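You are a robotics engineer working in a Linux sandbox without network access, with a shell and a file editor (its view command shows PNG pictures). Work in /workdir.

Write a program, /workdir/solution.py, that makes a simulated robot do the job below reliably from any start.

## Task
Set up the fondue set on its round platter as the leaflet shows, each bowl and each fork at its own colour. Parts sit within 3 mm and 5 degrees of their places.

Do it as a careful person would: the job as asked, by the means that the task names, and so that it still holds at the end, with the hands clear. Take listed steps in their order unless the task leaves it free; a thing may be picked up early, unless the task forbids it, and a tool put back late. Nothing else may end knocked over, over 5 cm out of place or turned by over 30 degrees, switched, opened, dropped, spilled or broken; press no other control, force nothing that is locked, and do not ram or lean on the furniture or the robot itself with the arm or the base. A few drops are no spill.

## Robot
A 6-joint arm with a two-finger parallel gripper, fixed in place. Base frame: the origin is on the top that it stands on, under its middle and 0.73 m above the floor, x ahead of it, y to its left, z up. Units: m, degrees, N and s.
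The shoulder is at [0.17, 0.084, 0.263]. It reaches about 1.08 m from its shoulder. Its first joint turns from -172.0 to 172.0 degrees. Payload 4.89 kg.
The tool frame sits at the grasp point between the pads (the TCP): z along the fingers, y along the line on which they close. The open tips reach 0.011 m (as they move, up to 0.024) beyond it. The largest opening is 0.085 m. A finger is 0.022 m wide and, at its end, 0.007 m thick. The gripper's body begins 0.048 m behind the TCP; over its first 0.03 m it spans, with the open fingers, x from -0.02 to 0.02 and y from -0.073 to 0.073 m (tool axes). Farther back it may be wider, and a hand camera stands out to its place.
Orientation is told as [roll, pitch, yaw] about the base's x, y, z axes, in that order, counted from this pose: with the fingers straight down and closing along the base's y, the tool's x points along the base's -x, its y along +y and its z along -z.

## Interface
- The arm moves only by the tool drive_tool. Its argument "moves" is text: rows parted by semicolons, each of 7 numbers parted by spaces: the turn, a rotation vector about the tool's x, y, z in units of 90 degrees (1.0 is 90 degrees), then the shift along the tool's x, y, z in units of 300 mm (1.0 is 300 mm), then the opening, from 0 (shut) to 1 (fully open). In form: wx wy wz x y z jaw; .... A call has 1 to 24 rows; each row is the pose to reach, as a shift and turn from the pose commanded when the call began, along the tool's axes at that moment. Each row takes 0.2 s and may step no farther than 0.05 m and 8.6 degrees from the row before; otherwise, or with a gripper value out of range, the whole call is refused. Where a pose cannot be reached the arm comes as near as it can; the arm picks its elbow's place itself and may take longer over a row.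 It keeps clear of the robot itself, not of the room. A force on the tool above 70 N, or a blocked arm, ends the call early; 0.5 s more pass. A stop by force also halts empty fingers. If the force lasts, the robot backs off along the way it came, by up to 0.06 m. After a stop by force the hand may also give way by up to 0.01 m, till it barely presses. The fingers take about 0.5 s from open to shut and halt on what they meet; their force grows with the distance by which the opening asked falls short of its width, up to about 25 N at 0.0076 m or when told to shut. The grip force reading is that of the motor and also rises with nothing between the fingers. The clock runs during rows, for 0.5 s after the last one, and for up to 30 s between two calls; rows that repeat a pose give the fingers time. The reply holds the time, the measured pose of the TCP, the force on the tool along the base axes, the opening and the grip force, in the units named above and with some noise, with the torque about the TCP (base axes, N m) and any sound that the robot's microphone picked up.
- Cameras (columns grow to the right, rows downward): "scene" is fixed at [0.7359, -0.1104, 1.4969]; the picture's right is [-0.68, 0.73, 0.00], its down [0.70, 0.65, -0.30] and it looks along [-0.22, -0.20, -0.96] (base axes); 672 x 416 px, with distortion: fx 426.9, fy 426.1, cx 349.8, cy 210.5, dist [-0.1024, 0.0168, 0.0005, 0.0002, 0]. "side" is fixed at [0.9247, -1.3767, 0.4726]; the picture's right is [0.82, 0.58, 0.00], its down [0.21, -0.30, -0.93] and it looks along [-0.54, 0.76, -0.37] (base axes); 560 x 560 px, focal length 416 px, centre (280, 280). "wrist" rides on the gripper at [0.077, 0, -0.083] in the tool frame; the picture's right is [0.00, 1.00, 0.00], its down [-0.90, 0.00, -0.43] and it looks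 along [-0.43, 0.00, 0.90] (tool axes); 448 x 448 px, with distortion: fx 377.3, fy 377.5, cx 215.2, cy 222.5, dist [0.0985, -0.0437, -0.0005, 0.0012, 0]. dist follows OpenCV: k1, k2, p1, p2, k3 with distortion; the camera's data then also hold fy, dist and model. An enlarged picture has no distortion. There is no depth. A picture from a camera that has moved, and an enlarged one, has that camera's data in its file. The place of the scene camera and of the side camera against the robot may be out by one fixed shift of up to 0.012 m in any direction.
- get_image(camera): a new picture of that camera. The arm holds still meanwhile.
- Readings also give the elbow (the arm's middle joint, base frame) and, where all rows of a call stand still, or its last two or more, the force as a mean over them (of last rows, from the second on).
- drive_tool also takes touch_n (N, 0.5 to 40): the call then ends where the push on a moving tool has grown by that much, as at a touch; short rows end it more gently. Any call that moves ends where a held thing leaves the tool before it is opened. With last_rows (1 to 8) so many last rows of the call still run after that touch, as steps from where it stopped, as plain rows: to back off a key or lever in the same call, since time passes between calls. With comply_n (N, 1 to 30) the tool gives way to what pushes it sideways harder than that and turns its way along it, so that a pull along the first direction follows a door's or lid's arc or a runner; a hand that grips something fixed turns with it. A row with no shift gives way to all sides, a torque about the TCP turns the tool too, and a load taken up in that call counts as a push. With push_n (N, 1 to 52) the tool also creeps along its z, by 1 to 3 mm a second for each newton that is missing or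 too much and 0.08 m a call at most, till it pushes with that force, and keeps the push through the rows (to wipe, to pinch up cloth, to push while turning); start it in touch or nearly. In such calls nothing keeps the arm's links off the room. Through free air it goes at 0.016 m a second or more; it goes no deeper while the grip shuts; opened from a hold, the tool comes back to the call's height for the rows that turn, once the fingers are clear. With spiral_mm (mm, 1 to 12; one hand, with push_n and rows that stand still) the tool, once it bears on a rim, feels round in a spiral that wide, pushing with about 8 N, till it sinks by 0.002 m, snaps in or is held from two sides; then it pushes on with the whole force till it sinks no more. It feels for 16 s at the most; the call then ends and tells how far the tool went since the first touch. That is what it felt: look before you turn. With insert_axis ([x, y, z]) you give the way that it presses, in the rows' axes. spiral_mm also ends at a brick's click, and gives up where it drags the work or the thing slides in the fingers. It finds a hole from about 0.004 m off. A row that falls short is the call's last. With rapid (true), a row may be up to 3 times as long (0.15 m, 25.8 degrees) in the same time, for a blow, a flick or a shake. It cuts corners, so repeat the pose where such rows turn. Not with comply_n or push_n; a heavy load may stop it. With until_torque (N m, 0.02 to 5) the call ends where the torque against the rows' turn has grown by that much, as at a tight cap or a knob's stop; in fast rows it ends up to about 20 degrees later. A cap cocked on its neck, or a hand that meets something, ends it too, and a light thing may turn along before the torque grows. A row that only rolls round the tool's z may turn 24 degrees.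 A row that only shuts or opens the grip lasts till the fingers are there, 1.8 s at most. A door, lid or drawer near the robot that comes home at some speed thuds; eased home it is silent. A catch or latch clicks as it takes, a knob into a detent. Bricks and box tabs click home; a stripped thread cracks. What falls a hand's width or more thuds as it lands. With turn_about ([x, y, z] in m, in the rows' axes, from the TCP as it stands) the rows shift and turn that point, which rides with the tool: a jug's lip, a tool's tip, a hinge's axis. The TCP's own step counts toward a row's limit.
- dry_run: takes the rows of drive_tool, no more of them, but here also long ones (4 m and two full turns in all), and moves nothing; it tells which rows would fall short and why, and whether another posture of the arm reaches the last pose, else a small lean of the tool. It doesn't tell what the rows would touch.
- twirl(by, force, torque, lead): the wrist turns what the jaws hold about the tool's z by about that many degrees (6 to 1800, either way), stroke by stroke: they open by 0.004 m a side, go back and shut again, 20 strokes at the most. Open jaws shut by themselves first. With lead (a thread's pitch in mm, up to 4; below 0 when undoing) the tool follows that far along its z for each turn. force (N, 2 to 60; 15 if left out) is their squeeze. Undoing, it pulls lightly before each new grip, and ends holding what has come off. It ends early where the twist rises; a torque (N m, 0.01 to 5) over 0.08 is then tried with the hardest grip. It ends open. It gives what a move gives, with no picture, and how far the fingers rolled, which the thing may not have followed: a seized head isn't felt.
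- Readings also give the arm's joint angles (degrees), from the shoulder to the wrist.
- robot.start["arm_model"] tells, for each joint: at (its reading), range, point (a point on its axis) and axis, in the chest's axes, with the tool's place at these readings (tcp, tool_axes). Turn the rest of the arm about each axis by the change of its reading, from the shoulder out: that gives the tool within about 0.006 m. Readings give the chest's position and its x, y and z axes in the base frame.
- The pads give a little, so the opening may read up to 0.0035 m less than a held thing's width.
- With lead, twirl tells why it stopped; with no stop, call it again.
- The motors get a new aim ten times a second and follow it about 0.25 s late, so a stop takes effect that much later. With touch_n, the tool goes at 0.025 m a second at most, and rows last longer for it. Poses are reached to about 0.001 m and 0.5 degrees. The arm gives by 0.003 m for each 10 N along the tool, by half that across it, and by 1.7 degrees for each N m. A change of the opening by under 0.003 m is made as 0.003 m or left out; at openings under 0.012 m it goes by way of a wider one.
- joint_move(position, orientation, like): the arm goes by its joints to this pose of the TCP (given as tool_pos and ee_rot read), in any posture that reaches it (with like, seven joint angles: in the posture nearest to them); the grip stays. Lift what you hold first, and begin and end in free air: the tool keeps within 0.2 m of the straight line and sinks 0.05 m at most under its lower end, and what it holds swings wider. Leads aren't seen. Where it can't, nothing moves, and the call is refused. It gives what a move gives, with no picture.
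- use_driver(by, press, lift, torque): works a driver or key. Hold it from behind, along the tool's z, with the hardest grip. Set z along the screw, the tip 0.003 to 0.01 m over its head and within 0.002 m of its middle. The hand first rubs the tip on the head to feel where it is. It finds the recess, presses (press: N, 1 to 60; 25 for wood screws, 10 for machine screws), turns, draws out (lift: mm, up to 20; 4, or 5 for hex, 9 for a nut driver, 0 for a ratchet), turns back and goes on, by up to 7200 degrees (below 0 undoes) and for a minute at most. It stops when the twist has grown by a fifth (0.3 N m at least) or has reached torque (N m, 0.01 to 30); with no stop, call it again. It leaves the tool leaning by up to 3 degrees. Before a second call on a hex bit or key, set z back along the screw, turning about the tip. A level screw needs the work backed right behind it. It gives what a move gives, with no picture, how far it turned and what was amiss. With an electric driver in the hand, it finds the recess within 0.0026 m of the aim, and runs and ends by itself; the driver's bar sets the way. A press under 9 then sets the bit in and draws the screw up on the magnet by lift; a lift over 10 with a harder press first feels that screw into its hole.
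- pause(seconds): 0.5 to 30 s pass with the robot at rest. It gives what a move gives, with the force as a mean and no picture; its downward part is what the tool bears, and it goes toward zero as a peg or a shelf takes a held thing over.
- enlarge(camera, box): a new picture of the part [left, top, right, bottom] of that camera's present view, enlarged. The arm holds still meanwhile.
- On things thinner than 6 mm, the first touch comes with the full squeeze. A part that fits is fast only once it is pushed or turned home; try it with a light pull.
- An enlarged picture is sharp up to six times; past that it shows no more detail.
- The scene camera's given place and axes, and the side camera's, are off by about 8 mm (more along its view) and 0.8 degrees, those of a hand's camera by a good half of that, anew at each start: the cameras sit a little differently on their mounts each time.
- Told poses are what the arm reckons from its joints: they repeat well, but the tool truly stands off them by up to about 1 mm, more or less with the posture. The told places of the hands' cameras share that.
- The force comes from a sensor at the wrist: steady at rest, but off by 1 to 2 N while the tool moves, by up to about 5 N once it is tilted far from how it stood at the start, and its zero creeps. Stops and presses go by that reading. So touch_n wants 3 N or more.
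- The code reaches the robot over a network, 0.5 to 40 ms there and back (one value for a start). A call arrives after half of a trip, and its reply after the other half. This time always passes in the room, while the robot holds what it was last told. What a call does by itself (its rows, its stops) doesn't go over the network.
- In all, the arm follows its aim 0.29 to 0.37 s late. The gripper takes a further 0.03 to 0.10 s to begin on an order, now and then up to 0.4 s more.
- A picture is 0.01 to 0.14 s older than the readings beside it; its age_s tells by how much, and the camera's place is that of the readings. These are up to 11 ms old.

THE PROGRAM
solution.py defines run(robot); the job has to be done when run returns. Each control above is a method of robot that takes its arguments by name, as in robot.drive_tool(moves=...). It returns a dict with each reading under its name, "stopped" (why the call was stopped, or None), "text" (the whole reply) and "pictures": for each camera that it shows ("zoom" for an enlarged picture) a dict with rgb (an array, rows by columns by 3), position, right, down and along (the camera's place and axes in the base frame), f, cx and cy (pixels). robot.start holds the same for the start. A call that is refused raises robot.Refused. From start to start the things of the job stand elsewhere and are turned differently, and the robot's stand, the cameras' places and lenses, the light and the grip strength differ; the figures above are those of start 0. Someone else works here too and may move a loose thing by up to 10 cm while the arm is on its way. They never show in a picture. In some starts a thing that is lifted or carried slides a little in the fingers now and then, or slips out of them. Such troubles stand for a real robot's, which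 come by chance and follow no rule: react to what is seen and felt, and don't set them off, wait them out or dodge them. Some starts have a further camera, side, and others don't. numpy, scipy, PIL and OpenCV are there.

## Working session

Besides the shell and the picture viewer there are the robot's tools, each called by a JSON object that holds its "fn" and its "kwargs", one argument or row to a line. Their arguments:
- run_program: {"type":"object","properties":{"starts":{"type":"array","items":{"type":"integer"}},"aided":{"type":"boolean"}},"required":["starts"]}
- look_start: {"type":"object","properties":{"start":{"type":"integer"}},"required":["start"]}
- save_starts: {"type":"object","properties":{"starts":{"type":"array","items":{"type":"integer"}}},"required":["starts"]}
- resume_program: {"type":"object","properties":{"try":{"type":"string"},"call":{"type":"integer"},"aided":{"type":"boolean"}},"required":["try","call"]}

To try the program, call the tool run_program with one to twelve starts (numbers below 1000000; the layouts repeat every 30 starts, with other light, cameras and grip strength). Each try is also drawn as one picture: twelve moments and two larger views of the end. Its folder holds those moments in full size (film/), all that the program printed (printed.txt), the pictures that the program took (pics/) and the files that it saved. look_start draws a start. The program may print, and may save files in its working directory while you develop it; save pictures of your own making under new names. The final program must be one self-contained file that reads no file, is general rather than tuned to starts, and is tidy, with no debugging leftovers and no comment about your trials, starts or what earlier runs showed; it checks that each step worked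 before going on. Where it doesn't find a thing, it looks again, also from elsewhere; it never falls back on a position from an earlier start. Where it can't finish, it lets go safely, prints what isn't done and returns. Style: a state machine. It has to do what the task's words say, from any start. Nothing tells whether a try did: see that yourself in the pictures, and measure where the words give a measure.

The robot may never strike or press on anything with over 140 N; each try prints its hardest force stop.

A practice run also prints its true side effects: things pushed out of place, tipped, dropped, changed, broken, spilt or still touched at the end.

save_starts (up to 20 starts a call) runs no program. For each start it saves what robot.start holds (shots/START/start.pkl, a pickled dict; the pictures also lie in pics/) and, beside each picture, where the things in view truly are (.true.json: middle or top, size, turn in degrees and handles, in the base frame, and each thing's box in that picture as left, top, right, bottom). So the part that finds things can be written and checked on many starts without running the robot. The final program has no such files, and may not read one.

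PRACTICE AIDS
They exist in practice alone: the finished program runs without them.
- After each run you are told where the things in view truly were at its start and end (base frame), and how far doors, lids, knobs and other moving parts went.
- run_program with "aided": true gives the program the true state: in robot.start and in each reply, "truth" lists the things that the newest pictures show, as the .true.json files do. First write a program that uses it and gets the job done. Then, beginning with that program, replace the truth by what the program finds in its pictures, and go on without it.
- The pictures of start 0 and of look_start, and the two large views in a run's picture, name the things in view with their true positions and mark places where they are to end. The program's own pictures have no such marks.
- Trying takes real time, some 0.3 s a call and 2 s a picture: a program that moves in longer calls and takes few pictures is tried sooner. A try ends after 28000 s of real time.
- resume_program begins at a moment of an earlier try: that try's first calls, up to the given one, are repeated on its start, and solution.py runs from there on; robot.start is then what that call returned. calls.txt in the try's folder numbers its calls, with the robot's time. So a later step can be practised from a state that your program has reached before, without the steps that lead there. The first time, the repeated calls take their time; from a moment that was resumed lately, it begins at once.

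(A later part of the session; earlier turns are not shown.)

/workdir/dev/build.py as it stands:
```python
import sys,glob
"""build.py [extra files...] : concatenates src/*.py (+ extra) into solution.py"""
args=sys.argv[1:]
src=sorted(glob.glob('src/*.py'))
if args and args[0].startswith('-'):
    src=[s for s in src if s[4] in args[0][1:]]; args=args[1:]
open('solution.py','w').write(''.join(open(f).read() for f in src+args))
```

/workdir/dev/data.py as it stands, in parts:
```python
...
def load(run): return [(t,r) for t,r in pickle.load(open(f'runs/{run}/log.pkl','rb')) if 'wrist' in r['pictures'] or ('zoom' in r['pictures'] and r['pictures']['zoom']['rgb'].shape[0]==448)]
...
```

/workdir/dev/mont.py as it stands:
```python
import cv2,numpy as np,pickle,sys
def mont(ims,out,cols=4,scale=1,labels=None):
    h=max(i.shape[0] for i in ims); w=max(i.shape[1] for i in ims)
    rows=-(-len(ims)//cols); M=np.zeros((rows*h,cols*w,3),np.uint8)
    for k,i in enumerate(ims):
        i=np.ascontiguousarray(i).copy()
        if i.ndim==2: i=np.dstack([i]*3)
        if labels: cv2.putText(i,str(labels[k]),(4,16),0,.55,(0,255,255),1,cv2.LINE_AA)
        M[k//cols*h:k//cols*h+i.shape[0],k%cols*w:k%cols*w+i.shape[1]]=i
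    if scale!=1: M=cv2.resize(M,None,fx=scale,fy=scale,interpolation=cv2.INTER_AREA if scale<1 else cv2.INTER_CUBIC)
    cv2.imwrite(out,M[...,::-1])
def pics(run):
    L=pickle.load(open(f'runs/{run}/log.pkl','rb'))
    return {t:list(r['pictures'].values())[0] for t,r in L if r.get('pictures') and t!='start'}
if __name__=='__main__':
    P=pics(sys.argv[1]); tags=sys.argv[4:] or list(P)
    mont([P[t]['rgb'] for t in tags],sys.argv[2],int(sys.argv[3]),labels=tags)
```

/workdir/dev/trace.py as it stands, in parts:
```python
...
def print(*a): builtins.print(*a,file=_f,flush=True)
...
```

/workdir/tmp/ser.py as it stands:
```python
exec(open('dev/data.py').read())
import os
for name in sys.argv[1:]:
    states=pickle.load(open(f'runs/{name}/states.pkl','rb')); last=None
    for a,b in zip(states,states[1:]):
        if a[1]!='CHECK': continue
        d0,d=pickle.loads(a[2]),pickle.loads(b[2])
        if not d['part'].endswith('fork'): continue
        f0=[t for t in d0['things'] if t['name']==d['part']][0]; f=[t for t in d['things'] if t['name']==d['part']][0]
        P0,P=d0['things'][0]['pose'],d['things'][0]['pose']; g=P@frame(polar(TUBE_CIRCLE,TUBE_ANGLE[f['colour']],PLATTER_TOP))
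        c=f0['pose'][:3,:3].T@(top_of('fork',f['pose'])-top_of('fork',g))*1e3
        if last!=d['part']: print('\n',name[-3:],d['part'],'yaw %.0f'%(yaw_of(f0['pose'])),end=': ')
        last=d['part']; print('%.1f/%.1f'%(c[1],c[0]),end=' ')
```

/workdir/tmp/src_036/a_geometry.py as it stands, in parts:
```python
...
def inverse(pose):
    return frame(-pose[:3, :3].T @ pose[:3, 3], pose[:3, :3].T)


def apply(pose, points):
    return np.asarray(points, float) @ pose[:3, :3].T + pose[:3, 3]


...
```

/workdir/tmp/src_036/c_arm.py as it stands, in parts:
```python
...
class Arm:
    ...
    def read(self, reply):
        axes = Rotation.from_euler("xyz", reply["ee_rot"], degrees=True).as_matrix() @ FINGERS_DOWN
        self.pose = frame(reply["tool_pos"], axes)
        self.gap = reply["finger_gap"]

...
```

```bash
cd /workdir; grep -n "white fork" runs/036_start149/trace.txt | cut -c1-200 | head -60; cat dev/mkexp.py dev/exp_shift.py
```

```text
126: 353 CHOOSE    cpu 0.4 white fork [ 383.1 -129.4    8. ] t0.0 gap 72.6 [vs truth [-1.9 -1.4  0. ] y0.0 t1]
127: 353 APPROACH  cpu 0.3 white fork [ 380.6 -128.4    8.2] t1.9 gap 24.7 [vs truth [-0.6 -0.3  0.2] y0.0 t1] lean [-0. 15.] yaw 1
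128: 356 GRASP     cpu 0.1 white fork [ 380.6 -128.4    8.2] t1.9 gap 12.5 [vs truth [-0.6 -0.3  0.2] y0.0 t1]
129: 360 LIFT      cpu 0.2 white fork [ 382.5 -128.7   83.2] t1.3 gap 12.5 [vs truth [ 0.1 -0.6  0.2] y0.0 t1]
130: 363 CARRY     cpu 0.7 white fork [ 288.5 -605.2  102.6] t0.2 gap 12.5 [vs truth [-0.4 -0.5  0.6] y0.0 t0] lean [-0. 16.] yaw 0
131: 368 INSERT    cpu 0.3 white fork [ 287.8 -605.6   88.7] t0.1 gap 12.5 [vs truth [ 1.9  0.3 66.7] y0.0 t0]
132: 375 RELEASE   cpu 0.0 white fork [ 287.6 -606.    22. ] t0.0 gap 24.7 [vs truth [-7.4 -0.   0. ] y0.0 t5]
133: 377 CHECK     cpu 0.5 white fork [ 284.6 -605.9   22.1] t5.1 gap 24.7 [vs truth [-0.2 -0.  -0.3] y0.0 t5] err [17.5  0.7  5.1  0. ] placed False
134: 382 STRAIGHTEN cpu 0.1 white fork [ 284.6 -605.9   22.1] t5.1 gap 12.2 [vs truth [10.8 -0.  -0.3] y0.0 t1]
135: 389 RELEASE   cpu 0.0 white fork [ 287.4 -606.    21.9] t0.0 gap 24.7 [vs truth [ 3.4 -1.  -0.1] y0.0 t2]
136: 391 CHECK     cpu 0.5 white fork [ 286.8 -605.    22.3] t1.7 gap 24.7 [vs truth [-0.7 -0.1  0.2] y0.0 t2] err [7.7 0.2 1.7 0. ] placed False
137: 397 STRAIGHTEN cpu 0.1 white fork [ 286.8 -605.    22.3] t1.7 gap 12.2 [vs truth [-1.7  0.9  0.2] y0.0 t1]
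138: 404 RELEASE   cpu 0.0 white fork [ 287.5 -606.1   22. ] t0.0 gap 24.7 [vs truth [ 4.5 -1.1 -0. ] y0.0 t2]
139: 406 CHECK     cpu 0.5 white fork [ 287.6 -604.5   22.1] t2.1 gap 24.7 [vs truth [ 0.4 -0.   0.1] y0.0 t2] err [8.3 0.  2.1 0. ] placed False
140: 412 STRAIGHTEN cpu 0.1 white fork [ 287.6 -604.5   22.1] t2.1 gap 12.2 [vs truth [-1.6  1.   0.1] y0.0 t1]
141: 419 RELEASE   cpu 0.0 white fork [ 287.5 -606.    22. ] t0.0 gap 24.7 [vs truth [ 4.5 -1.  -0. ] y0.0 t2]
142: 421 CHECK     cpu 0.5 white fork [ 287.2 -605.    22. ] t1.9 gap 24.7 [vs truth [ 0.3 -0.1 -0.1] y0.0 t2] err [8.3 0.1 1.9 0. ] placed False
143: 427 STRAIGHTEN cpu 0.1 white fork [ 287.2 -605.    22. ] t1.9 gap 12.2 [vs truth [-2.7  0.9 -0.1] y0.0 t1]
144: 434 RELEASE   cpu 0.0 white fork [ 287.7 -606.1   21.9] t0.0 gap 24.7 [vs truth [ 3.7 -1.1 -0.1] y0.0 t2]
145: 436 CHECK     cpu 0.6 white fork [ 287.5 -604.7   22.2] t1.9 gap 24.7 [vs truth [-0.3  0.2  0.2] y0.0 t2] err [7.8 0.1 1.9 0. ] placed False
146: 442 STRAIGHTEN cpu 0.1 white fork [ 287.5 -604.7   22.2] t1.9 gap 12.2 [vs truth [-1.3  1.2  0.2] y0.0 t1]
147: 449 RELEASE   cpu 0.0 white fork [ 287.7 -606.    22. ] t0.0 gap 24.7 [vs truth [ 3.7 -2.  -0. ] y0.0 t2]
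148: 451 CHECK     cpu 0.6 white fork [ 285.3 -605.    22.2] t0.9 gap 24.7 [vs truth [-0.3 -0.2  0.2] y0.0 t2] err [6.1 0.2 0.9 0. ] placed False
149: 457 STRAIGHTEN cpu 0.1 white fork [ 285.3 -605.    22.2] t0.9 gap 12.2 [vs truth [-1.3  1.8  0.2] y0.0 t1]
150: 464 RELEASE   cpu 0.0 white fork [ 287.6 -606.    22. ] t0.0 gap 24.7 [vs truth [ 6.6 -1.  -0. ] y0.0 t4]
151: 466 CHECK     cpu 0.5 white fork [ 289.2 -605.4   22. ] t3.9 gap 24.7 [vs truth [ 0.4 -0.2 -0.3] y0.0 t4] err [13.8  0.5  3.9  0. ] placed False
152: 472 STRAIGHTEN cpu 0.1 white fork [ 289.2 -605.4   22. ] t3.9 gap 12.2 [vs truth [-3.6  0.8 -0.3] y0.0 t1]
153: 479 RELEASE   cpu 0.0 white fork [ 287.3 -606.1   21.9] t0.0 gap 24.7 [vs truth [ 3.3 -2.1 -0.1] y0.0 t2]
154: 481 CHECK     cpu 0.6 white fork [ 286.6 -605.3   21.9] t1.5 gap 24.7 [vs truth [-0.1  0.2 -0.1] y0.0 t2] err [7.2 0.1 1.5 0. ] placed False
155: 487 STRAIGHTEN cpu 0.1 white fork [ 286.6 -605.3   21.9] t1.5 gap 12.2 [vs truth [-1.1  2.2 -0.1] y0.0 t1]
156: 494 RELEASE   cpu 0.0 white fork [ 287.5 -605.8   21.9] t0.0 gap 24.7 [vs truth [ 3.5 -1.8 -0.1] y0.0 t2]
157: 496 CHECK     cpu 0.6 white fork [ 285.4 -605.4   22. ] t0.9 gap 24.7 [vs truth [-0.2 -0.3  0. ] y0.0 t2] err [5.9 0.1 0.9 0. ] placed False
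158: 502 STRAIGHTEN cpu 0.1 white fork [ 285.4 -605.4   22. ] t0.9 gap 12.2 [vs truth [-2.2  1.7  0. ] y0.0 t1]
159: 509 RELEASE   cpu 0.0 white fork [ 287.5 -606.    21.9] t0.0 gap 24.7 [vs truth [ 6.5 -1.  -0.1] y0.0 t4]
160: 511 CHECK     cpu 0.6 white fork [ 289.7 -604.8   22.1] t4.2 gap 24.7 [vs truth [ 0.2 -0.1 -0.2] y0.0 t4] err [15.1  0.5  4.2  0. ] placed False
161: 517 STRAIGHTEN cpu 0.1 white fork [ 289.7 -604.8   22.1] t4.2 gap 12.2 [vs truth [-3.8  0.9 -0.2] y0.0 t1]
162: 524 RELEASE   cpu 0.0 white fork [ 287.7 -606.2   21.9] t0.0 gap 24.7 [vs truth [ 5.7 -2.2 -0.1] y0.0 t4]
163: 526 CHECK     cpu 0.5 white fork [ 288.5 -605.5   22.2] t3.4 gap 24.7 [vs truth [-0.3 -0.4  0. ] y0.0 t4] err [12.8  0.1  3.4  0. ] placed False
164: 532 STRAIGHTEN cpu 0.1 white fork [ 288.5 -605.5   22.2] t3.4 gap 12.2 [vs truth [-3.3  1.6  0. ] y0.0 t1]
165: 539 RELEASE   cpu 0.0 white fork [ 287.4 -606.    21.9] t0.0 gap 24.7 [vs truth [ 5.4 -1.  -0.1] y0.0 t4]
166: 541 CHECK     cpu 0.5 white fork [ 288.9 -605.3   21.9] t3.7 gap 24.7 [vs truth [-0.4  0.2 -0.3] y0.0 t4] err [13.5  0.5  3.7  0. ] placed False
167: 547 STRAIGHTEN cpu 0.1 white fork [ 288.9 -605.3   21.9] t3.7 gap 12.2 [vs truth [-3.4  1.2 -0.3] y0.0 t1]
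168: 554 RELEASE   cpu 0.0 white fork [ 287.6 -606.    21.9] t0.0 gap 24.7 [vs truth [ 6.6 -1.  -0.1] y0.0 t4]
169: 556 CHECK     cpu 0.5 white fork [ 289.  -605.    22.1] t3.9 gap 24.7 [vs truth [ 0.2  0.1 -0.2] y0.0 t4] err [14.2  0.4  3.9  0. ] placed False
170: 562 CHOOSE    cpu 0.4 white fork [ 289.  -605.    22.1] t3.9 gap 24.7 [vs truth [ 0.2  0.1 -0.2] y0.0 t4]
171: 562 APPROACH  cpu 0.2 white fork [ 289.8 -606.3   22.2] t4.0 gap 24.7 [vs truth [ 0.7 -0.6 -0.1] y0.0 t4] lean [-0. -4.] yaw -180
172: 565 GRASP     cpu 0.0 white fork [ 289.8 -606.3   22.2] t4.0 gap 12.2 [vs truth [ 0.7 -0.6 -0.1] y0.0 t4]
173: 569 LIFT      cpu 0.1 white fork [ 289.3 -605.8   97.2] t3.9 gap 12.2 [vs truth [ 0.5 -0.7 -0.1] y0.0 t4]
174: 572 CARRY     cpu 0.4 white fork [ 286.5 -606.6  102.1] t0.3 gap 12.2 [vs truth [ 0.2 -0.6  0.1] y0.0 t0] lean [-0. -0.] yaw -164
175: 577 INSERT    cpu 0.2 white fork [ 286.7 -605.2   89.6] t0.2 gap 12.2 [vs truth [-2.9 -0.2 67.6] y0.0 t1]
176: 584 RELEASE   cpu 0.0 white fork [ 287.5 -605.3   22.1] t0.0 gap 24.7 [vs truth [-2.5 -0.3  0.1] y0.0 t1]
177: 586 CHECK     cpu 0.5 white fork [ 288.2 -605.5   22.2] t0.8 gap 24.7 [vs truth [-0.4 -0.2  0.2] y0.0 t1] err [3.7 0.2 0.8 0. ] placed True
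import sys,pickle,os
run,call,state,exp=sys.argv[1],int(sys.argv[2]),sys.argv[3],sys.argv[4]
c=[s for s in pickle.load(open(f'runs/{run}/states.pkl','rb')) if s[0]==call and s[1]==state][0]
os.system(f'python3 dev/build.py dev/trace.py {exp}')
open('solution.py','a').write(f"RESUME={(*c,9999)!r}\n"); print(c[:2])
def run(robot):
    global AT_WALL
    r=Spy(robot); job=r.job=Job.__new__(Job); Job.__init__(job,r); r.n=RESUME[0]; restore(job,RESUME[2]); arm,S=job.arm,job.scene
    N={t.name:t for t in S.things}; out=[]
    def wrench():
        rep=arm.send([arm.aim]*3); return np.r_[rep['force'],rep['torque']]
    try:
      for name,trials in PLAN:
        f=job.part=N[name]; job.spot=None; job.turn=round(wrap(yaw_of(f.pose)-yaw_of(S.goal(f)))/90)*90; sp=S.space(f)
        job.grip=max(grips_for('fork'),key=lambda g:min(.012,room_to_work(sp,job.set_pose@g[0],.025,.07))/.003-g[1]-abs(lean_and_yaw(job.set_pose@g[0])[1]+180)/240)[0]
        for h in trials:
            AT_WALL=frame((0,h/1000,0)); pose=f.pose@job.grip
            job.travel(backed_off(pose,APPROACH)); arm.set_opening(.025); arm.feel(pose,5,.005); job.shut_fingers(); arm.shift(.004*UP,step=.002); job.stand_fork()
            w1=wrench(); f.pose=job.set_pose; arm.set_opening(.025); w0=wrench(); arm.move(backed_off(arm.aim,APPROACH),step=.02)
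            va=job.look_from_two_sides(f,.3); S.follow(S.platter,va); S.follow(f,va); R=job.set_pose[:3,:3].T
            ca=(R@(f.top-top_of('fork',S.goal(f))))[:2]*1000; w=w1-w0
            q=r.truth.get(tname(f),dict(tilt=-1,yaw=0,centre=[0,0,0]))
            print(f"{f.colour[:3]} h{h} p{norm(lean_and_yaw(job.set_pose@job.grip)[0]):.0f} cap {ca.round(1)} t{q['tilt']} y{q['yaw']:.0f} F {(R@w[:3]).round(1)} T {(R@w[3:]).round(3)}")
    except Exception: print(traceback.format_exc())
    _f.flush(); builtins.print('see trace')
PLAN=[(n+' fork',[2.8,3.4,4.0]*4) for n in ('green','blue','white','purple','red','yellow')]
```

```bash
cd /workdir; cut -c1-140 runs/035_start127/trace.txt | head -80; sed -n 1,60p src/c_arm.py
```

```text
gre h2.8 p0 cap [ -0.1 -16.6] t5 y88 F [ 0.1 -0.1  0. ] T [ 0.001 -0.02   0.   ]
gre h3.4 p0 cap [-0.7  3.4] t1 y88 F [0.3 0.2 0.1] T [-0.059 -0.033  0.   ]
gre h4.0 p0 cap [-0.2  4.6] t1 y88 F [ 0.2 -0.4  0. ] T [ 0.01  0.   -0.  ]
gre h2.8 p0 cap [  0.1 -16.7] t5 y88 F [ 0.  -0.2  0.5] T [ 0.021 -0.019  0.   ]
gre h3.4 p0 cap [-0.1  4.7] t1 y86 F [0.1 0.  0.4] T [ 0.001 -0.03   0.01 ]
gre h4.0 p0 cap [-0.   5.4] t1 y86 F [-0.1 -0.1 -0.1] T [-0.008 -0.05   0.   ]
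gre h2.8 p0 cap [  1.7 -16. ] t5 y86 F [-0.   0.1  0.3] T [-0.029 -0.021  0.   ]
gre h3.4 p0 cap [-0.4  3.4] t0 y86 F [ 0.2 -0.2 -0.2] T [-0.001  0.02  -0.   ]
gre h4.0 p0 cap [-1.3  4.4] t1 y86 F [0.1 0.  0.2] T [-0.028 -0.041  0.   ]
gre h2.8 p0 cap [ -0.3 -16.8] t5 y87 F [-0.1 -0.   0.2] T [-0.057 -0.063  0.   ]
gre h3.4 p0 cap [0.  4.7] t1 y82 F [ 0.1 -0.2 -0.1] T [-0.009 -0.03   0.   ]
gre h4.0 p0 cap [ 0.8 14.4] t4 y81 F [0.1 0.  0. ] T [-0.016 -0.091 -0.01 ]
blu h2.8 p0 cap [-0.2  3.5] t0 y87 F [ 0.1  0.  -0.1] T [-0.03  -0.011 -0.01 ]
blu h3.4 p0 cap [-0.7  3.9] t1 y88 F [-0.2 -0.2  0. ] T [ 0.02  -0.009 -0.   ]
blu h4.0 p0 cap [-0.   4.3] t1 y88 F [-0.1  0.3 -0. ] T [-0.059 -0.013  0.   ]
blu h2.8 p0 cap [  0.2 -16.6] t5 y87 F [ 0.1 -0.1 -0.4] T [-0.019 -0.021  0.01 ]
blu h3.4 p0 cap [0.8 5.6] t1 y79 F [0.2 0.2 0.2] T [-0.037 -0.072 -0.01 ]
blu h4.0 p0 cap [-0.2  4.2] t1 y79 F [-0.2 -0.   0.4] T [-0.009 -0.03   0.   ]
blu h2.8 p0 cap [-3.6  0.4] t1 y78 F [0.3 0.4 0.1] T [-0.054 -0.143 -0.01 ]
blu h3.4 p0 cap [-1.9 12.1] t3 y77 F [ 0.1  0.  -0. ] T [ 0.02   0.001 -0.   ]
blu h4.0 p0 cap [0.1 4.4] t1 y77 F [0.3 0.  0.2] T [-0.01  0.01  0.01]
blu h2.8 p0 cap [ -2.7 -15.3] t4 y78 F [ 0.1  0.  -0. ] T [-0.019 -0.021  0.   ]
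blu h3.4 p0 cap [0.  4.7] t1 y73 F [ 0.1 -0.2  0.2] T [ 0.008  0.04  -0.01 ]
blu h4.0 p0 cap [2.  5.9] t1 y72 F [-0.1 -0.3  0.1] T [ 0.002 -0.05   0.   ]
whi h2.8 p0 cap [-0.1  9.8] t2 y89 F [-0.1 -0.2  0. ] T [-0.008 -0.04   0.   ]
whi h3.4 p0 cap [0.  3.7] t1 y89 F [ 0.  -0.1  0.2] T [-0.008 -0.04   0.   ]
whi h4.0 p0 cap [-0.5  4.5] t1 y89 F [-0.   0.   0.1] T [-0.028 -0.041  0.01 ]
whi h2.8 p0 cap [-0.1  2.9] t0 y89 F [0.2 0.1 0.1] T [-0.029 -0.021 -0.   ]
whi h3.4 p0 cap [-0.1  4. ] t1 y89 F [ 0.2 -0.1  0.3] T [-0.018 -0.051  0.   ]
whi h4.0 p0 cap [-0.2  3.9] t1 y89 F [ 0.2  0.1 -0.1] T [-0.031  0.029  0.   ]
whi h2.8 p0 cap [-0.1  3. ] t0 y89 F [ 0.4 -0.2  0.2] T [-0.037 -0.062 -0.01 ]
whi h3.4 p0 cap [-0.3 12.8] t3 y90 F [ 0.  -0.1  0. ] T [ 0.01 -0.01 -0.  ]
whi h4.0 p0 cap [-0.4  5. ] t1 y90 F [ 0.  -0.1  0.1] T [-0.009 -0.02   0.   ]
whi h2.8 p0 cap [-1.3  1.7] t0 y90 F [-0.2 -0.   0. ] T [-0.007 -0.06   0.   ]
whi h3.4 p0 cap [-0.5  3.9] t1 y90 F [ 0.4 -0.1  0.2] T [-0.022  0.049 -0.   ]
whi h4.0 p0 cap [0.1 4.3] t1 y90 F [-0.1 -0.   0.3] T [-0.027 -0.061 -0.01 ]
pur h2.8 p0 cap [-0.1  4.1] t-1 y0 F [ 0.1 -0.1 -0.1] T [ 0.    0.   -0.01]
pur h3.4 p0 cap [-0.2  9.7] t-1 y0 F [ 0.2 -0.3  0.3] T [ 0.008  0.05  -0.01 ]
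pur h4.0 p0 cap [-0.1  4.1] t-1 y0 F [-0.  -0.   0.3] T [-0.028 -0.051 -0.   ]
pur h2.8 p0 cap [-0.5  3.2] t-1 y0 F [-0.1 -0.   0.1] T [-0.03  -0.011 -0.   ]
pur h3.4 p0 cap [0.2 3.7] t-1 y0 F [-0.2 -0.1  0.1] T [-0.051  0.028  0.01 ]
pur h4.0 p0 cap [-0.2  4.5] t-1 y0 F [-0.2 -0.3 -0.1] T [ 0.013 -0.059  0.01 ]
pur h2.8 p0 cap [ -0.2 -16.7] t-1 y0 F [0.2 0.1 0. ] T [-0.04  -0.002 -0.   ]
pur h3.4 p0 cap [ -0.3 -16.8] t-1 y0 F [ 0.2 -0.1  0.1] T [-0.02  -0.001 -0.   ]
pur h4.0 p0 cap [0.3 4.3] t-1 y0 F [ 0.1 -0.3  0.2] T [-0.001  0.03  -0.   ]
pur h2.8 p0 cap [-0.1  1.4] t-1 y0 F [ 0.  -0.2 -0. ] T [-0.012  0.04   0.01 ]
pur h3.4 p0 cap [-0.5  3.7] t-1 y0 F [ 0.2 -0.1  0.4] T [-0.03  -0.011 -0.   ]
pur h4.0 p0 cap [-0.5  3.7] t-1 y0 F [0.2 0.  0.2] T [ 0.   -0.   -0.02]
red h2.8 p0 cap [-0.3  4.3] t1 y88 F [-0.2 -0.2  0.1] T [0.009 0.03  0.01 ]
red h3.4 p0 cap [-0.   3.1] t0 y88 F [-0.3 -0.1  0.3] T [-0.024  0.079  0.   ]
red h4.0 p0 cap [-0.1  3.7] t1 y89 F [ 0.1 -0.2  0.1] T [ 0.001 -0.02   0.01 ]
red h2.8 p0 cap [  0.  -16.7] t5 y88 F [-0.2 -0.2  0.1] T [ 0.007  0.07  -0.01 ]
red h3.4 p0 cap [-0.1  3.5] t1 y88 F [-0.1 -0.2  0.1] T [ 0.03   0.011 -0.   ]
red h4.0 p0 cap [1.5 8.6] t2 y88 F [-0.4 -0.   0. ] T [ 0.011 -0.02   0.01 ]
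red h2.8 p0 cap [-0.3  3.1] t0 y88 F [0.1 0.  0.1] T [-0.012  0.04   0.   ]
red h3.4 p0 cap [-0.1  3.1] t0 y88 F [-0.1 -0.1  0.1] T [-0.021  0.019  0.   ]
red h4.0 p0 cap [-0.1  4.5] t1 y88 F [-0.4 -0.  -0.2] T [-0.021  0.019  0.   ]
red h2.8 p0 cap [-0.2  0.4] t0 y88 F [-0.3 -0.2  0.1] T [ 0.   -0.    0.01]
red h3.4 p0 cap [ -0.2 -16.8] t5 y87 F [-0.2 -0.2  0.4] T [-0.013  0.059  0.   ]
red h4.0 p0 cap [-0.1  4.3] t1 y87 F [-0.2  0.2  0.3] T [-0.031  0.029  0.   ]
yel h2.8 p0 cap [-0.  5.] t1 y88 F [ 0.  -0.   0.1] T [-0.023  0.079  0.   ]
yel h3.4 p0 cap [-0.1  3.9] t1 y88 F [-0.1 -0.1 -0. ] T [-0.01 -0.   -0.  ]
yel h4.0 p0 cap [-0.2  4. ] t1 y88 F [-0.   0.2  0.1] T [-0.051  0.028 -0.   ]
yel h2.8 p0 cap [ -0.5 -16.8] t5 y88 F [-0.6 -0.1  0.4] T [-0.023  0.059 -0.01 ]
yel h3.4 p0 cap [-0.   4.2] t1 y86 F [-0.1 -0.   0.2] T [-0.029 -0.021 -0.   ]
yel h4.0 p0 cap [-0.4  4.1] t1 y86 F [ 0.  -0.2  0.3] T [-0.    0.01  0.  ]
yel h2.8 p0 cap [-0.1  3. ] t0 y85 F [-0.2  0.1  0.2] T [-0.02   0.009 -0.   ]
yel h3.4 p0 cap [0.  3.3] t1 y85 F [-0.4 -0.1  0.2] T [0.01 0.   0.  ]
yel h4.0 p0 cap [-0.2  4.6] t1 y85 F [-0.6 -0.2  0.3] T [-0.053  0.068 -0.02 ]
yel h2.8 p0 cap [-0.6  3.5] t1 y85 F [ 0.3 -0.2  0.2] T [0.009 0.03  0.01 ]
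yel h3.4 p0 cap [  0.1 -16.7] t5 y85 F [-0.2  0.1  0.4] T [-0.033  0.059 -0.01 ]
yel h4.0 p0 cap [0.  3.5] t1 y85 F [-0.2 -0.1  0.2] T [-0.014  0.079  0.   ]


# ------------------------------------------------------------------ the arm's shape and its clearance

FULL_OPENING = 0.085
SHOULDER = np.array([0.06, 0.0, 0.263])
UPPER_ARM, FOREARM = 0.425, 0.392
LINK_RADII = np.array([0.080, 0.080, 0.065, 0.060, 0.046])
ARM_MARGIN = 0.008
MAST_ANGLE = -105.0


def posture(pose):
    """Joint angles (1, 2, 4, 5, 6, 7) and the links' end points, or None out of reach."""
    tcp, x, y, z = pose[:3, 3], pose[:3, 0], pose[:3, 1], pose[:3, 2]
    wrist = tcp - 0.242 * z - SHOULDER
    if np.hypot(*wrist[:2]) < 0.2:
        return None
    j1 = np.arctan2(wrist[1], wrist[0]) - np.arcsin(0.134 / np.hypot(*wrist[:2]))
    ahead = np.array([np.cos(j1), np.sin(j1), 0])
    side = np.array([-ahead[1], ahead[0], 0])
    if abs(z @ side) > 0.95:
        return None
    link = unit(z[2] * -ahead + (z @ ahead) * UP)
    knuckle = wrist - 0.1 * link
    out, up = knuckle @ ahead, knuckle[2]
    bend = (out ** 2 + up ** 2 - UPPER_ARM ** 2 - FOREARM ** 2) / (2 * UPPER_ARM * FOREARM)
    if not -0.92 < bend < 0.965:
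        return None
    j4 = np.arccos(bend)
    j2 = np.arctan2(out, up) - np.arctan2(FOREARM * np.sin(j4), UPPER_ARM + FOREARM * bend)
    j5 = j2 + j4 + np.arctan2(link[2], link @ ahead)
    joints = np.degrees([j1, j2, j4, j5, np.arccos(z @ side), np.arctan2(y @ link, -x @ link)])
    if joints[0] < MAST_ANGLE or abs(joints[5]) > 168 or not -55 < joints[3] < 200:
        return None
    elbow = UPPER_ARM * (np.sin(j2) * ahead + np.cos(j2) * UP)
    links = [(0.138 * side, elbow + 0.138 * side), (elbow + 0.007 * side, knuckle - 0.127 * side),
             (knuckle - 0.127 * side, knuckle), (knuckle, wrist), (wrist, wrist + 0.11 * z)]
    return joints, np.array(links) + SHOULDER


def finger_reach(gap):
    """How far the finger tips stand out beyond the TCP."""
    return np.sqrt(0.0572 ** 2 - (gap / 2 - 0.005) ** 2) - 0.0332


def hand_boxes(gap):
    """Boxes in the tool frame, for y >= 0: pad, finger, linkage, body and camera mount."""
    tip, half = finger_reach(gap), gap / 2
    boxes = np.array([[-0.011, half, tip - 0.02, 0.011, half + 0.010, tip],
                      [-0.012, half, tip - 0.04, 0.012, half + 0.016, tip - 0.018],
                      [-0.020, max(half - 0.012, 0), -0.05, 0.020, half + 0.031, tip - 0.036],
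                      [-0.020, -0.1, -0.100, 0.020, 0.062 + 0.13 * gap, -0.048],
                      [-0.042, -0.1, -0.150, 0.042, 0.042, -0.075],
                      [-0.064, -0.1, -0.116, 0.103, 0.024, -0.072]])
    return boxes[:, :3], boxes[:, 3:]


def load_distance(solids, points):
    """Signed distances from points, given in a part's frame, to that part."""
```

```bash
cd /workdir; python3 tmp/ser.py $(cd runs; ls -d 031_start1*) 2>&1 | awk 'NF>6' | cut -c1-200; python3 tmp/ser.py $(cd runs; ls -d 031_start1*) 2>&1 | awk 'NF==6{printf "%s ",$6}'; echo
cat > tmp/gr.py <<'E'
exec(open('dev/data.py').read())
for name in sys.argv[1:]:
    states=pickle.load(open(f'runs/{name}/states.pkl','rb')); prev=None
    for a in states:
        if a[1]=='RELEASE' and prev=='INSERT':
            d=pickle.loads(a[2]); g=d['job']['grip']; G=inverse(g)
            # fork in tool frame: lateral offset at pads, lateral offset of tip, yaw
            p=apply(G,(0,0,.21)); t=apply(G,(0,0,0))
            print(name[-3:],d['part'][:3],'y@pad %.2f y@tip %.2f x@pad %.1f yaw %.1f'%(p[1]*1e3,t[1]*1e3,p[0]*1e3,np.degrees(np.arcsin(G[1,1]))),end=' | ')
        prev=a[1]
    print()
E
python3 tmp/gr.py $(cd runs; ls -d 036_start1*) | sed 's/y@pad//g;s/y@tip//g;s/x@pad//g' | cut -c1-260
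```

```text
 121 white fork yaw -89: 10.3/-0.0 4.6/0.4 
 123 blue fork yaw -89: -16.8/-0.2 4.5/0.1 
 124 purple fork yaw 88: 10.3/-0.6 4.2/-0.3 
 124 white fork yaw -92: -16.8/1.0 9.9/-0.4 5.0/-0.1 5.0/-0.3 4.0/0.3 
 124 red fork yaw -92: 8.2/1.2 4.7/1.1 
 126 white fork yaw -89: -16.4/-0.3 4.4/0.4 
 127 green fork yaw -93: 16.8/-0.3 11.9/-0.2 16.9/-0.2 12.0/2.4 4.6/-0.4 
 127 red fork yaw -92: 5.4/0.1 4.2/0.6 
 127 blue fork yaw -93: 5.1/-0.0 4.2/-0.1 
 128 red fork yaw 93: 16.3/1.2 11.8/0.3 10.6/0.9 9.5/-0.5 5.1/-0.7 6.1/-1.1 
 128 purple fork yaw -88: 6.3/0.3 4.6/-0.1 
 129 purple fork yaw -85: -16.4/-0.4 4.8/0.3 4.6/0.4 
 129 green fork yaw -85: 4.9/0.0 4.6/-0.3 
 130 purple fork yaw -88: 10.0/0.5 4.3/-0.4 
 131 green fork yaw -90: 6.3/-0.1 4.5/-0.6 
 131 yellow fork yaw -90: 4.9/0.3 4.2/0.2 
 131 blue fork yaw -90: 6.6/0.9 9.6/-0.7 9.6/1.2 8.0/1.6 2.9/2.6 
3.4/-0.4 1.8/-1.0 4.4/-0.1 3.4/0.5 3.8/-0.1 3.6/0.1 4.6/0.7 3.7/0.4 3.8/-0.0 3.7/0.5 4.3/-0.3 2.9/-0.6 4.5/-0.3 2.9/-0.2 4.2/0.5 3.6/-1.1 3.8/0.0 3.4/-0.3 2.8/-0.1 3.3/0.4 4.0/-0.7 3.5/-0.1 4.5/0.2 4.6/-0.5 3.9/0.2 4.2/2.3 3.3/-0.0 4.5/-0.9 3.7/-0.5 4.4/0.2 4.1/0.1 4.0/0.2 4.1/-0.6 4.6/0.6 3.7/-0.2 3.2/0.4 3.2/0.7 4.6/-0.4 4.4/-0.7 4.5/-0.9 4.0/-0.1 4.1/0.5 3.7/-2.8 4.3/-0.7 4.6/0.3 4.1/-0.2 4.2/-0.6 3.7/-0.0 3.9/-0.3 3.7/0.0 4.3/-0.5 3.7/-0.3 2.7/0.3 4.6/0.3 
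146 whi  -0.46  -1.22  -2.1 yaw 0.2 | 146 red  0.83  0.05  -3.5 yaw 0.2 | 146 pur  0.84  -0.08  -3.1 yaw -0.0 | 146 gre  1.35  1.38  -0.2 yaw -0.5 | 146 blu  1.62  1.10  -3.8 yaw -14.7 | 146 yel  1.25  1.41  -0.3 yaw -0.1 | 
147 red  -0.91  -0.83  -3.2 yaw 0.2 | 147 pur  0.81  -0.19  -2.8 yaw -0.1 | 147 gre  0.81  0.64  -0.3 yaw -7.8 | 147 whi  0.73  0.54  -3.1 yaw 0.1 | 147 yel  0.70  1.26  -4.4 yaw 0.1 | 147 blu  0.78  0.63  -1.5 yaw -0.2 | 147 gre  -0.92  -0.49  -0.3 yaw 10.1 |
148 blu  0.62  0.88  -3.4 yaw -0.2 | 148 yel  -1.04  0.14  -0.0 yaw 0.4 | 148 red  -0.80  -1.96  -2.2 yaw -0.0 | 148 whi  -0.55  -0.08  -0.4 yaw -0.6 | 148 gre  -1.03  -2.45  -2.1 yaw 0.1 | 148 pur  -1.09  -0.14  -1.1 yaw -0.0 | 148 red  0.81  1.33  -0.0 yaw 0
149 whi  -0.39  0.31  -3.5 yaw -15.0 | 149 whi  0.85  -0.83  -0.3 yaw 16.1 | 149 pur  0.53  1.16  -3.0 yaw -0.0 | 149 red  0.93  0.59  -0.4 yaw 0.4 | 149 gre  0.88  -0.11  -0.7 yaw -0.1 | 149 red  0.53  -0.02  0.6 yaw -14.0 | 149 blu  0.64  0.24  -3.5 yaw -0.3
150 pur  0.28  0.06  -3.4 yaw -0.0 | 150 gre  0.55  0.98  0.2 yaw 0.2 | 150 red  0.42  0.37  -3.6 yaw 0.1 | 150 yel  0.47  -0.18  -3.8 yaw -0.0 | 150 whi  0.00  0.28  -3.0 yaw 0.1 | 150 blu  0.47  -1.44  -0.6 yaw -0.5 | 
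151 red  0.31  0.86  -3.5 yaw -0.2 | 151 yel  0.07  -0.25  -3.2 yaw 0.1 | 151 blu  0.01  -0.26  -3.2 yaw -0.1 | 151 whi  -0.02  -0.79  -0.1 yaw -1.2 | 151 gre  -0.21  0.22  -3.0 yaw -0.3 | 151 pur  -0.24  -0.45  -0.2 yaw 0.6 | 
152 yel  0.37  0.44  -2.6 yaw 0.1 | 152 blu  -0.88  0.42  -3.0 yaw -0.2 | 152 pur  -1.02  -1.55  -2.6 yaw 0.1 | 152 gre  -0.73  -1.71  -0.8 yaw -0.3 | 152 whi  -0.65  -0.25  -3.2 yaw 0.2 | 152 red  -1.12  -0.40  -0.4 yaw 0.5 | 
153 gre  0.42  0.09  -3.6 yaw 0.1 | 153 yel  -0.53  -0.75  -3.8 yaw 0.1 | 153 red  -0.92  -0.45  -4.2 yaw 0.3 | 153 pur  -1.10  -1.74  -1.3 yaw 0.3 | 153 whi  -0.79  -0.73  -3.7 yaw 0.3 | 153 blu  -0.76  0.62  -1.2 yaw -0.3 | 153 blu  -0.55  0.12  0.4 yaw 15.6
154 yel  1.22  0.85  -2.7 yaw -0.0 | 154 whi  -0.33  0.69  -3.5 yaw -15.2 | 154 blu  -0.41  0.27  0.2 yaw 0.1 | 154 pur  -1.43  -1.88  -3.8 yaw 0.4 | 154 red  -0.73  -0.70  -0.3 yaw -0.2 | 154 gre  -0.84  -1.48  0.7 yaw -0.1 | 
155 pur  0.41  -1.01  -2.7 yaw 15.2 | 155 gre  0.45  0.56  -0.8 yaw 0.5 | 155 red  0.15  0.14  -3.4 yaw 0.4 | 155 whi  0.46  -1.01  -2.3 yaw 0.0 | 155 yel  0.73  1.66  -3.8 yaw 0.3 | 155 blu  0.45  1.20  -0.5 yaw 0.1 | 
156 gre  1.23  1.71  -3.4 yaw -0.1 | 156 whi  -0.38  -0.18  -2.3 yaw 0.3 | 156 blu  -0.96  -0.29  -3.1 yaw 0.2 | 156 yel  -0.93  -0.35  -0.3 yaw 0.1 | 156 pur  -1.14  -0.54  -3.1 yaw 0.2 | 156 red  -1.00  -0.69  -0.1 yaw 0.3 | 
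157 red  0.63  0.40  -2.9 yaw -0.3 | 157 yel  -1.03  -1.21  -2.7 yaw 0.2 | 157 whi  -0.71  -0.31  -3.0 yaw 0.1 | 157 blu  -0.75  -0.24  0.3 yaw 0.1 | 157 gre  -1.36  -1.27  -2.9 yaw 0.2 | 157 pur  -0.93  -1.29  -0.4 yaw -0.0 | 
```

```bash
cd /workdir; sed -i "s/g=d\['job'\]\['grip'\]; G=inverse(g)/G=d['job']['in_hand']/" tmp/gr.py; python3 tmp/gr.py $(cd runs; ls -d 036_start1*) | sed 's/y@pad//g;s/y@tip//g;s/x@pad//g;s/ yaw [-0-9.]*//g' | cut -c1-230; sed -n 1,75p src/f_vision.py
```

```text
146 whi  -0.45  -0.39  -2.2 | 146 red  -0.33  -0.98  -2.8 | 146 pur  -0.48  -0.72  -2.3 | 146 gre  -0.25  -0.47  0.3 | 146 blu  -0.34  -0.56  -3.1 | 146 yel  -0.35  -0.63  0.5 | 
147 red  -1.07  -0.50  -3.2 | 147 pur  -1.10  -1.63  -3.8 | 147 gre  -1.15  -1.36  -1.2 | 147 whi  -1.07  -0.95  -3.6 | 147 yel  -1.01  -0.69  -4.6 | 147 blu  -0.98  -1.27  -1.3 | 147 gre  -1.07  -0.03  -0.0 | 
148 blu  0.90  0.47  -3.5 | 148 yel  0.82  1.57  1.1 | 148 red  0.92  0.20  -1.7 | 148 whi  0.88  1.49  0.2 | 148 gre  0.90  0.06  -1.6 | 148 pur  0.85  1.00  0.1 | 148 red  0.70  1.11  -0.3 | 
149 whi  -0.28  0.04  -3.3 | 149 whi  -0.20  -1.27  -0.7 | 149 pur  -0.20  -1.04  -4.1 | 149 red  -0.15  -1.35  -1.4 | 149 gre  -0.09  -1.59  -1.4 | 149 red  -0.24  -1.21  -0.6 | 149 blu  -0.17  -1.02  -4.2 | 149 yel  -0.19  -1.39
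150 pur  0.84  0.46  -3.5 | 150 gre  1.11  0.88  -1.4 | 150 red  1.02  0.38  -4.8 | 150 yel  0.93  0.82  -5.1 | 150 whi  0.89  1.14  -4.8 | 150 blu  1.05  0.15  -2.0 | 
151 red  -0.08  -0.03  -3.6 | 151 yel  0.07  0.43  -5.2 | 151 blu  0.08  0.33  -5.1 | 151 whi  0.12  0.09  -1.8 | 151 gre  -0.08  0.42  -5.0 | 151 pur  0.03  0.22  -1.9 | 
152 yel  0.34  0.08  -3.0 | 152 blu  0.38  0.70  -2.6 | 152 pur  0.33  0.01  -2.4 | 152 gre  0.39  -0.34  -0.3 | 152 whi  0.46  0.29  -3.0 | 152 red  0.36  0.17  -0.2 | 
153 gre  1.02  0.87  -3.9 | 153 yel  0.94  1.65  -4.0 | 153 red  0.97  1.66  -4.2 | 153 pur  0.84  0.97  -1.1 | 153 whi  0.97  1.76  -4.0 | 153 blu  0.96  1.67  -1.6 | 153 blu  0.88  1.16  -0.5 | 
154 yel  0.79  0.40  -2.8 | 154 whi  0.82  1.06  -1.7 | 154 blu  0.80  1.26  1.3 | 154 pur  0.68  0.63  -2.3 | 154 red  0.76  0.96  0.9 | 154 gre  0.85  0.76  1.3 | 
155 pur  0.69  0.30  -2.9 | 155 gre  0.71  0.18  1.3 | 155 red  0.66  0.78  -2.0 | 155 whi  0.72  0.51  -2.7 | 155 yel  0.59  1.03  -2.1 | 155 blu  0.71  0.53  1.2 | 
156 gre  0.82  0.45  -3.3 | 156 whi  0.88  1.45  -3.9 | 156 blu  0.91  1.24  -4.7 | 156 yel  0.97  1.06  -1.2 | 156 pur  0.86  0.79  -4.2 | 156 red  0.84  0.74  -1.3 | 
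157 red  0.79  0.73  -3.0 | 157 yel  0.83  1.55  -2.5 | 157 whi  0.83  1.48  -2.8 | 157 blu  0.74  1.36  0.5 | 157 gre  0.75  0.94  -2.6 | 157 pur  0.73  0.98  -0.2 | 


# ------------------------------------------------------------------ pictures and fitting shapes to them

# Ranges of hue (degrees), saturation and brightness.
COLOURS = dict(red=(-22, 11, 0.4, 1, 0.04, 2), yellow=(39, 68, 0.48, 1, 0.04, 2), green=(80, 170, 0.22, 1, 0.04, 2),
               blue=(195, 245, 0.28, 1, 0.04, 2), purple=(252, 320, 0.25, 1, 0.04, 2), white=(0, 360, 0, 0.22, 0.18, 2),
               brass=(33, 62, 0.3, 1, 0.04, 2), iron=(0, 360, 0, 0.25, 0, 0.55), steel=(0, 360, 0, 0.27, 0, 2),
               wood=(5, 28, 0.3, 1, 0.04, 2), paper=(0, 360, 0, 0.17, 0.4, 2), table=(20, 52, 0.17, 0.55, 0.22, 2))
EDGE_CONTRAST = 5.0


def told_pose(picture):
    u, _, v = np.linalg.svd(np.array([picture["right"], picture["down"], picture["along"]]).T)
    return frame(picture["position"], u @ v)


def edge_tensor(rgb):
    """Products of the colour gradients; in deep shade, where the grain is strong, they are taken more coarsely."""
    tones = 16 * np.sqrt(rgb.astype(np.float32) + 4)
    fine, coarse = (cv2.GaussianBlur(tones, (0, 0), size) for size in (0.7, 1.6))
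    brightest = cv2.blur(cv2.dilate(coarse.max(2), np.ones((9, 9))), (9, 9))
    shade = np.clip((135 - brightest) / 35, 0, 1)[..., None]
    gx, gy = (((1 - shade) * cv2.Scharr(fine, -1, *order) + 3 * shade * cv2.Scharr(coarse, -1, *order)) / 32
              for order in ((1, 0), (0, 1)))
    return np.dstack([(gx * gx).sum(2), (gx * gy).sum(2), (gy * gy).sum(2)])


class Camera:
    """The wrist camera: its told place on the tool, that place's error, and the gains that undo its colour cast."""

    def __init__(self, mount):
        self.mount, self.error, self.balance = mount, np.zeros(6), np.ones(3)

    def viewpoint(self, target, distance, yaw, pitch, above=0.0):
        """The tool pose from which the target is in the middle of the picture, or so many focal lengths above."""
        pose = hand_pose((0, 0, 0), yaw, pitch)
        return shifted(pose, target - apply(pose @ self.mount, distance * unit([0, -above, 1])))


class View:
    """One undistorted picture of the wrist camera, with the fingers masked out."""

    def __init__(self, picture, gap, camera):
        self.camera, self.told = camera, told_pose(picture)
        self.tool = self.told @ inverse(camera.mount)
        f, cx, cy = picture["f"], picture["cx"] - 0.5, picture["cy"] - 0.5
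        self.matrix = np.array([[f, 0, cx], [0, picture.get("fy", f), cy], [0, 0, 1]])
        self.rgb = np.ascontiguousarray(picture["rgb"])
        self.free = np.full(self.rgb.shape[:2], 255, np.uint8)
        if "dist" in picture:
            maps = cv2.initUndistortRectifyMap(self.matrix, np.array(picture["dist"], float), None, self.matrix,
                                               self.rgb.shape[1::-1], cv2.CV_32FC1)
            self.rgb = cv2.remap(self.rgb, *maps, cv2.INTER_CUBIC, borderMode=cv2.BORDER_REPLICATE)
            self.free = cv2.remap(self.free, *maps, cv2.INTER_NEAREST)
        for low, high in zip(*(corners[:3] for corners in hand_boxes(gap))):
            for side in (1, -1):
                corners = np.array(list(itertools.product(*zip(low, high)))) * [1, side, 1]
                corners[:, 1] = side * np.maximum(side * corners[:, 1], gap / 2)
                pixels = self.project(apply(self.tool, corners))
                cv2.fillConvexPoly(self.free, cv2.convexHull(pixels.clip(-9000, 9000).astype(np.int32)), 0)
        self.free = cv2.erode(self.free, np.ones((5, 5), np.uint8), borderValue=0)
        self.tensor = edge_tensor(self.rgb)
        self.maps = {}

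    @property
    def pose(self):
        return self.told @ nudged(self.camera.error)

    def project(self, points):
        rays = apply(inverse(self.pose), points) @ self.matrix.T
        return rays[..., :2] / np.maximum(rays[..., 2:], 1e-3)

    def on_level(self, pixels, height):
        """Where the rays through the pixels meet a level plane."""
```

```bash
cd /workdir; tail -42 runs/036_start155/trace.txt | cut -c1-190; grep -n "green fork" runs/036_start147/trace.txt | cut -c1-170 | sed -n 7,14p;  grep -n -A8 "CHECK .*blue fork" runs/036_start147/trace.txt | cut -c1-170
```

```text
 563 SURVEY    cpu 0.0 doubt: 
 563 CHOOSE    cpu 0.1 
 563 CHOOSE    cpu 0.0 
 563 PULL_RACK cpu 0.2 rack [ 413. -148.   -0.] yaw 1.1 pulled 0.167
 572 SURVEY    cpu 0.2 doubt: 
 576 SURVEY    cpu 0.0 doubt: 
CHOOSE: there is no room to take hold of the purple bowl or what is in its way
 576 CHOOSE    cpu 0.1 purple bowl [ 244.8 -578.9   21.9] t11.3 gap 52.2 
 576 RECOVER   cpu 0.0 purple bowl [ 244.8 -578.9   21.9] t11.3 gap 70.0 
 580 SURVEY    cpu 0.2 doubt: purple bowl
 584 SURVEY    cpu 0.3 doubt: 
 588 SURVEY    cpu 0.0 doubt: 
CHOOSE: there is no room to take hold of the purple bowl or what is in its way
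 588 CHOOSE    cpu 0.1 purple bowl [ 241.3 -573.1   21.2] t0.0 gap 70.0 
 588 RECOVER   cpu 0.0 purple bowl [ 241.3 -573.1   21.2] t0.0 gap 70.0 
 592 SURVEY    cpu 2.1 doubt: 
 596 SURVEY    cpu 0.0 doubt: 
CHOOSE: there is no room to take hold of the purple bowl or what is in its way
 596 CHOOSE    cpu 0.1 purple bowl [ 241.1 -573.    20.9] t0.0 gap 70.0 
 596 RECOVER   cpu 0.0 purple bowl [ 241.1 -573.    20.9] t0.0 gap 70.0 
 600 SURVEY    cpu 2.9 doubt: 
 604 SURVEY    cpu 0.0 doubt: 
CHOOSE: there is no room to take hold of the purple bowl or what is in its way
 604 CHOOSE    cpu 0.1 purple bowl [ 241.4 -573.    20.8] t0.0 gap 70.0 
 604 RECOVER   cpu 0.0 purple bowl [ 241.4 -573.    20.8] t0.0 gap 70.0 
 608 SURVEY    cpu 3.0 doubt: 
 612 SURVEY    cpu 0.0 doubt: 
CHOOSE: there is no room to take hold of the purple bowl or what is in its way
 612 CHOOSE    cpu 0.1 purple bowl [ 241.2 -573.1   20.7] t0.0 gap 70.0 
 612 RECOVER   cpu 0.0 purple bowl [ 241.2 -573.1   20.7] t0.0 gap 70.0 
 616 SURVEY    cpu 3.2 doubt: 
 620 SURVEY    cpu 0.0 doubt: 
CHOOSE: there is no room to take hold of the purple bowl or what is in its way
 620 CHOOSE    cpu 0.1 purple bowl [ 241.4 -573.4   20.5] t0.0 gap 70.0 
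 620 RECOVER   cpu 0.0 purple bowl [ 241.4 -573.4   20.5] t0.0 gap 70.0 
 624 SURVEY    cpu 3.3 doubt: 
 628 SURVEY    cpu 0.0 doubt: 
Giving up: the bowl could not be set in its place
 628 CHOOSE    cpu 0.0 
 628 RETURN_RACK cpu 0.2 rack [ 246. -148.    0.] yaw 0.1 pulled -0.003
Not done: the purple bowl is not in its place
 639 FINISH    cpu 0.0 
143: 444 RELEASE   cpu 0.0 green fork [ 405.8 -373.    21.9] t0.0 gap 25.3 [vs truth [-1.2  0.  -0.1] y0.0 t1]
144: 446 CHECK     cpu 0.6 green fork [ 406.8 -373.1   22. ] t0.6 gap 25.3 [vs truth [0.9 0.1 0. ] y0.0 t1] err [3.5 0.1 0.6 0. ] placed True
185: 612 CHOOSE    cpu 0.1 green fork [ 408.7 -373.6   22. ] t5.0 gap 25.3 [vs truth [ 0.7 -0.3 -0.4] y0.0 t5]
186: 612 APPROACH  cpu 0.3 green fork [ 407.  -373.6   22.1] t4.5 gap 25.3 [vs truth [-0.  -0.5 -0.3] y0.0 t5] lean [-0. -5.] yaw -0
187: 615 GRASP     cpu 0.0 green fork [ 407.  -373.6   22.1] t4.5 gap 12.5 [vs truth [-0.  -0.5 -0.3] y0.0 t4]
188: 619 LIFT      cpu 0.2 green fork [ 406.7 -374.    97.4] t4.4 gap 12.5 [vs truth [-0.1  0.   1.1] y0.0 t4]
189: 622 CARRY     cpu 0.5 green fork [ 405.8 -373.7  101.8] t0.2 gap 12.5 [vs truth [ 0.5 -0.6  0.8] y0.0 t0] lean [-0. -0.] yaw 3
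190: 627 INSERT    cpu 0.3 green fork [ 406.4 -372.7   89.1] t0.0 gap 12.5 [vs truth [ 3.4  0.3 67.1] y0.0 t0]
180: 598 CHECK     cpu 0.5 blue fork [ 405.2 -499.7   22.1] t0.9 gap 25.3 [vs truth [ 0.1 -0.4  0.1] y0.0 t1] err [3.6 0.1 0.9 0. ] placed True
181- 604 CHOOSE    cpu 0.0 
182- 604 SURVEY    cpu 3.1 doubt: white bowl
183- 608 SURVEY    cpu 0.3 doubt: 
184- 612 SURVEY    cpu 0.0 doubt: 
185- 612 CHOOSE    cpu 0.1 green fork [ 408.7 -373.6   22. ] t5.0 gap 25.3 [vs truth [ 0.7 -0.3 -0.4] y0.0 t5]
186- 612 APPROACH  cpu 0.3 green fork [ 407.  -373.6   22.1] t4.5 gap 25.3 [vs truth [-0.  -0.5 -0.3] y0.0 t5] lean [-0. -5.] yaw -0
187- 615 GRASP     cpu 0.0 green fork [ 407.  -373.6   22.1] t4.5 gap 12.5 [vs truth [-0.  -0.5 -0.3] y0.0 t4]
188- 619 LIFT      cpu 0.2 green fork [ 406.7 -374.    97.4] t4.4 gap 12.5 [vs truth [-0.1  0.   1.1] y0.0 t4]
```

```bash
cd /workdir; df -h . | tail -1; du -sh runs; du -sh runs/036_start149 runs/036_start149/* | head; cat dev/sub.py; grep -n "placed" src/*.py | cut -c1-170
```

```text
/dev/vda        252G   18G   64G  23% /
16G	runs
285M	runs/036_start149
def sub(f,a,b):
    f=f if '/' in f else __import__('glob').glob(f'src/{f}_*.py')[0]
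    s=open(f).read(); assert s.count(a)==1,(f,a,s.count(a)); open(f,'w').write(s.replace(a,b))
def between(f,a,b,new):
    f=__import__('glob').glob(f'src/{f}_*.py')[0]
    s=open(f).read(); i=s.index(a); j=s.index(b,i); open(f,'w').write(s[:i]+new+s[j:])
src/b_parts.py:83:        self.placed = False
src/g_scene.py:71:        return platter_shape(tuple(bowl.colour for bowl in self.of_kind("bowl") if not bowl.placed),
src/g_scene.py:72:                             not self.parts[0].placed)
src/g_scene.py:90:            return [part for part in self.parts if part.placed]
src/h_task.py:264:                thing.placed &= self.bears_a_part(thing) or self.sits_well(thing, 1)
src/h_task.py:266:                thing.placed &= not scene.search(thing, views, centre, span)
src/h_task.py:270:        return thing not in self.scene.parts or any(part.placed for part in self.scene.of_kind(above))
src/h_task.py:288:        if thing.placed and thing.looks >= 2:
src/h_task.py:304:                    thing.kind == "fork" and thing is not self.part and not thing.placed) and not (
src/h_task.py:305:                    thing.placed and self.bears_a_part(thing)):
src/h_task.py:314:        due = next((left for step in scene.steps if (left := [part for part in step if not part.placed])), None)
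src/h_task.py:370:        return [other for other in self.scene.parts if not other.placed and other.kind != "fork" and any(
src/h_task.py:380:            if not part.placed and 0 < x < TRAY[1] + self.pull_needed() + radius + 0.01 and abs(y) < TRAY[3] + radius:
src/h_task.py:467:        self.in_hand, part.placed = inverse(view.tool) @ part.pose, False
src/h_task.py:596:        part.placed = self.sits_well(part, 1 if part.kind == "fork" else (part.tries - 1) / 3)
src/h_task.py:597:        if part.kind == "pot" and not part.placed and (self.errors(part) < [0.002, 0.003, 3, 8]).all():
src/h_task.py:674:        undone = [f"the {part.name} is not in its place" for part in self.scene.parts if not part.placed]
```

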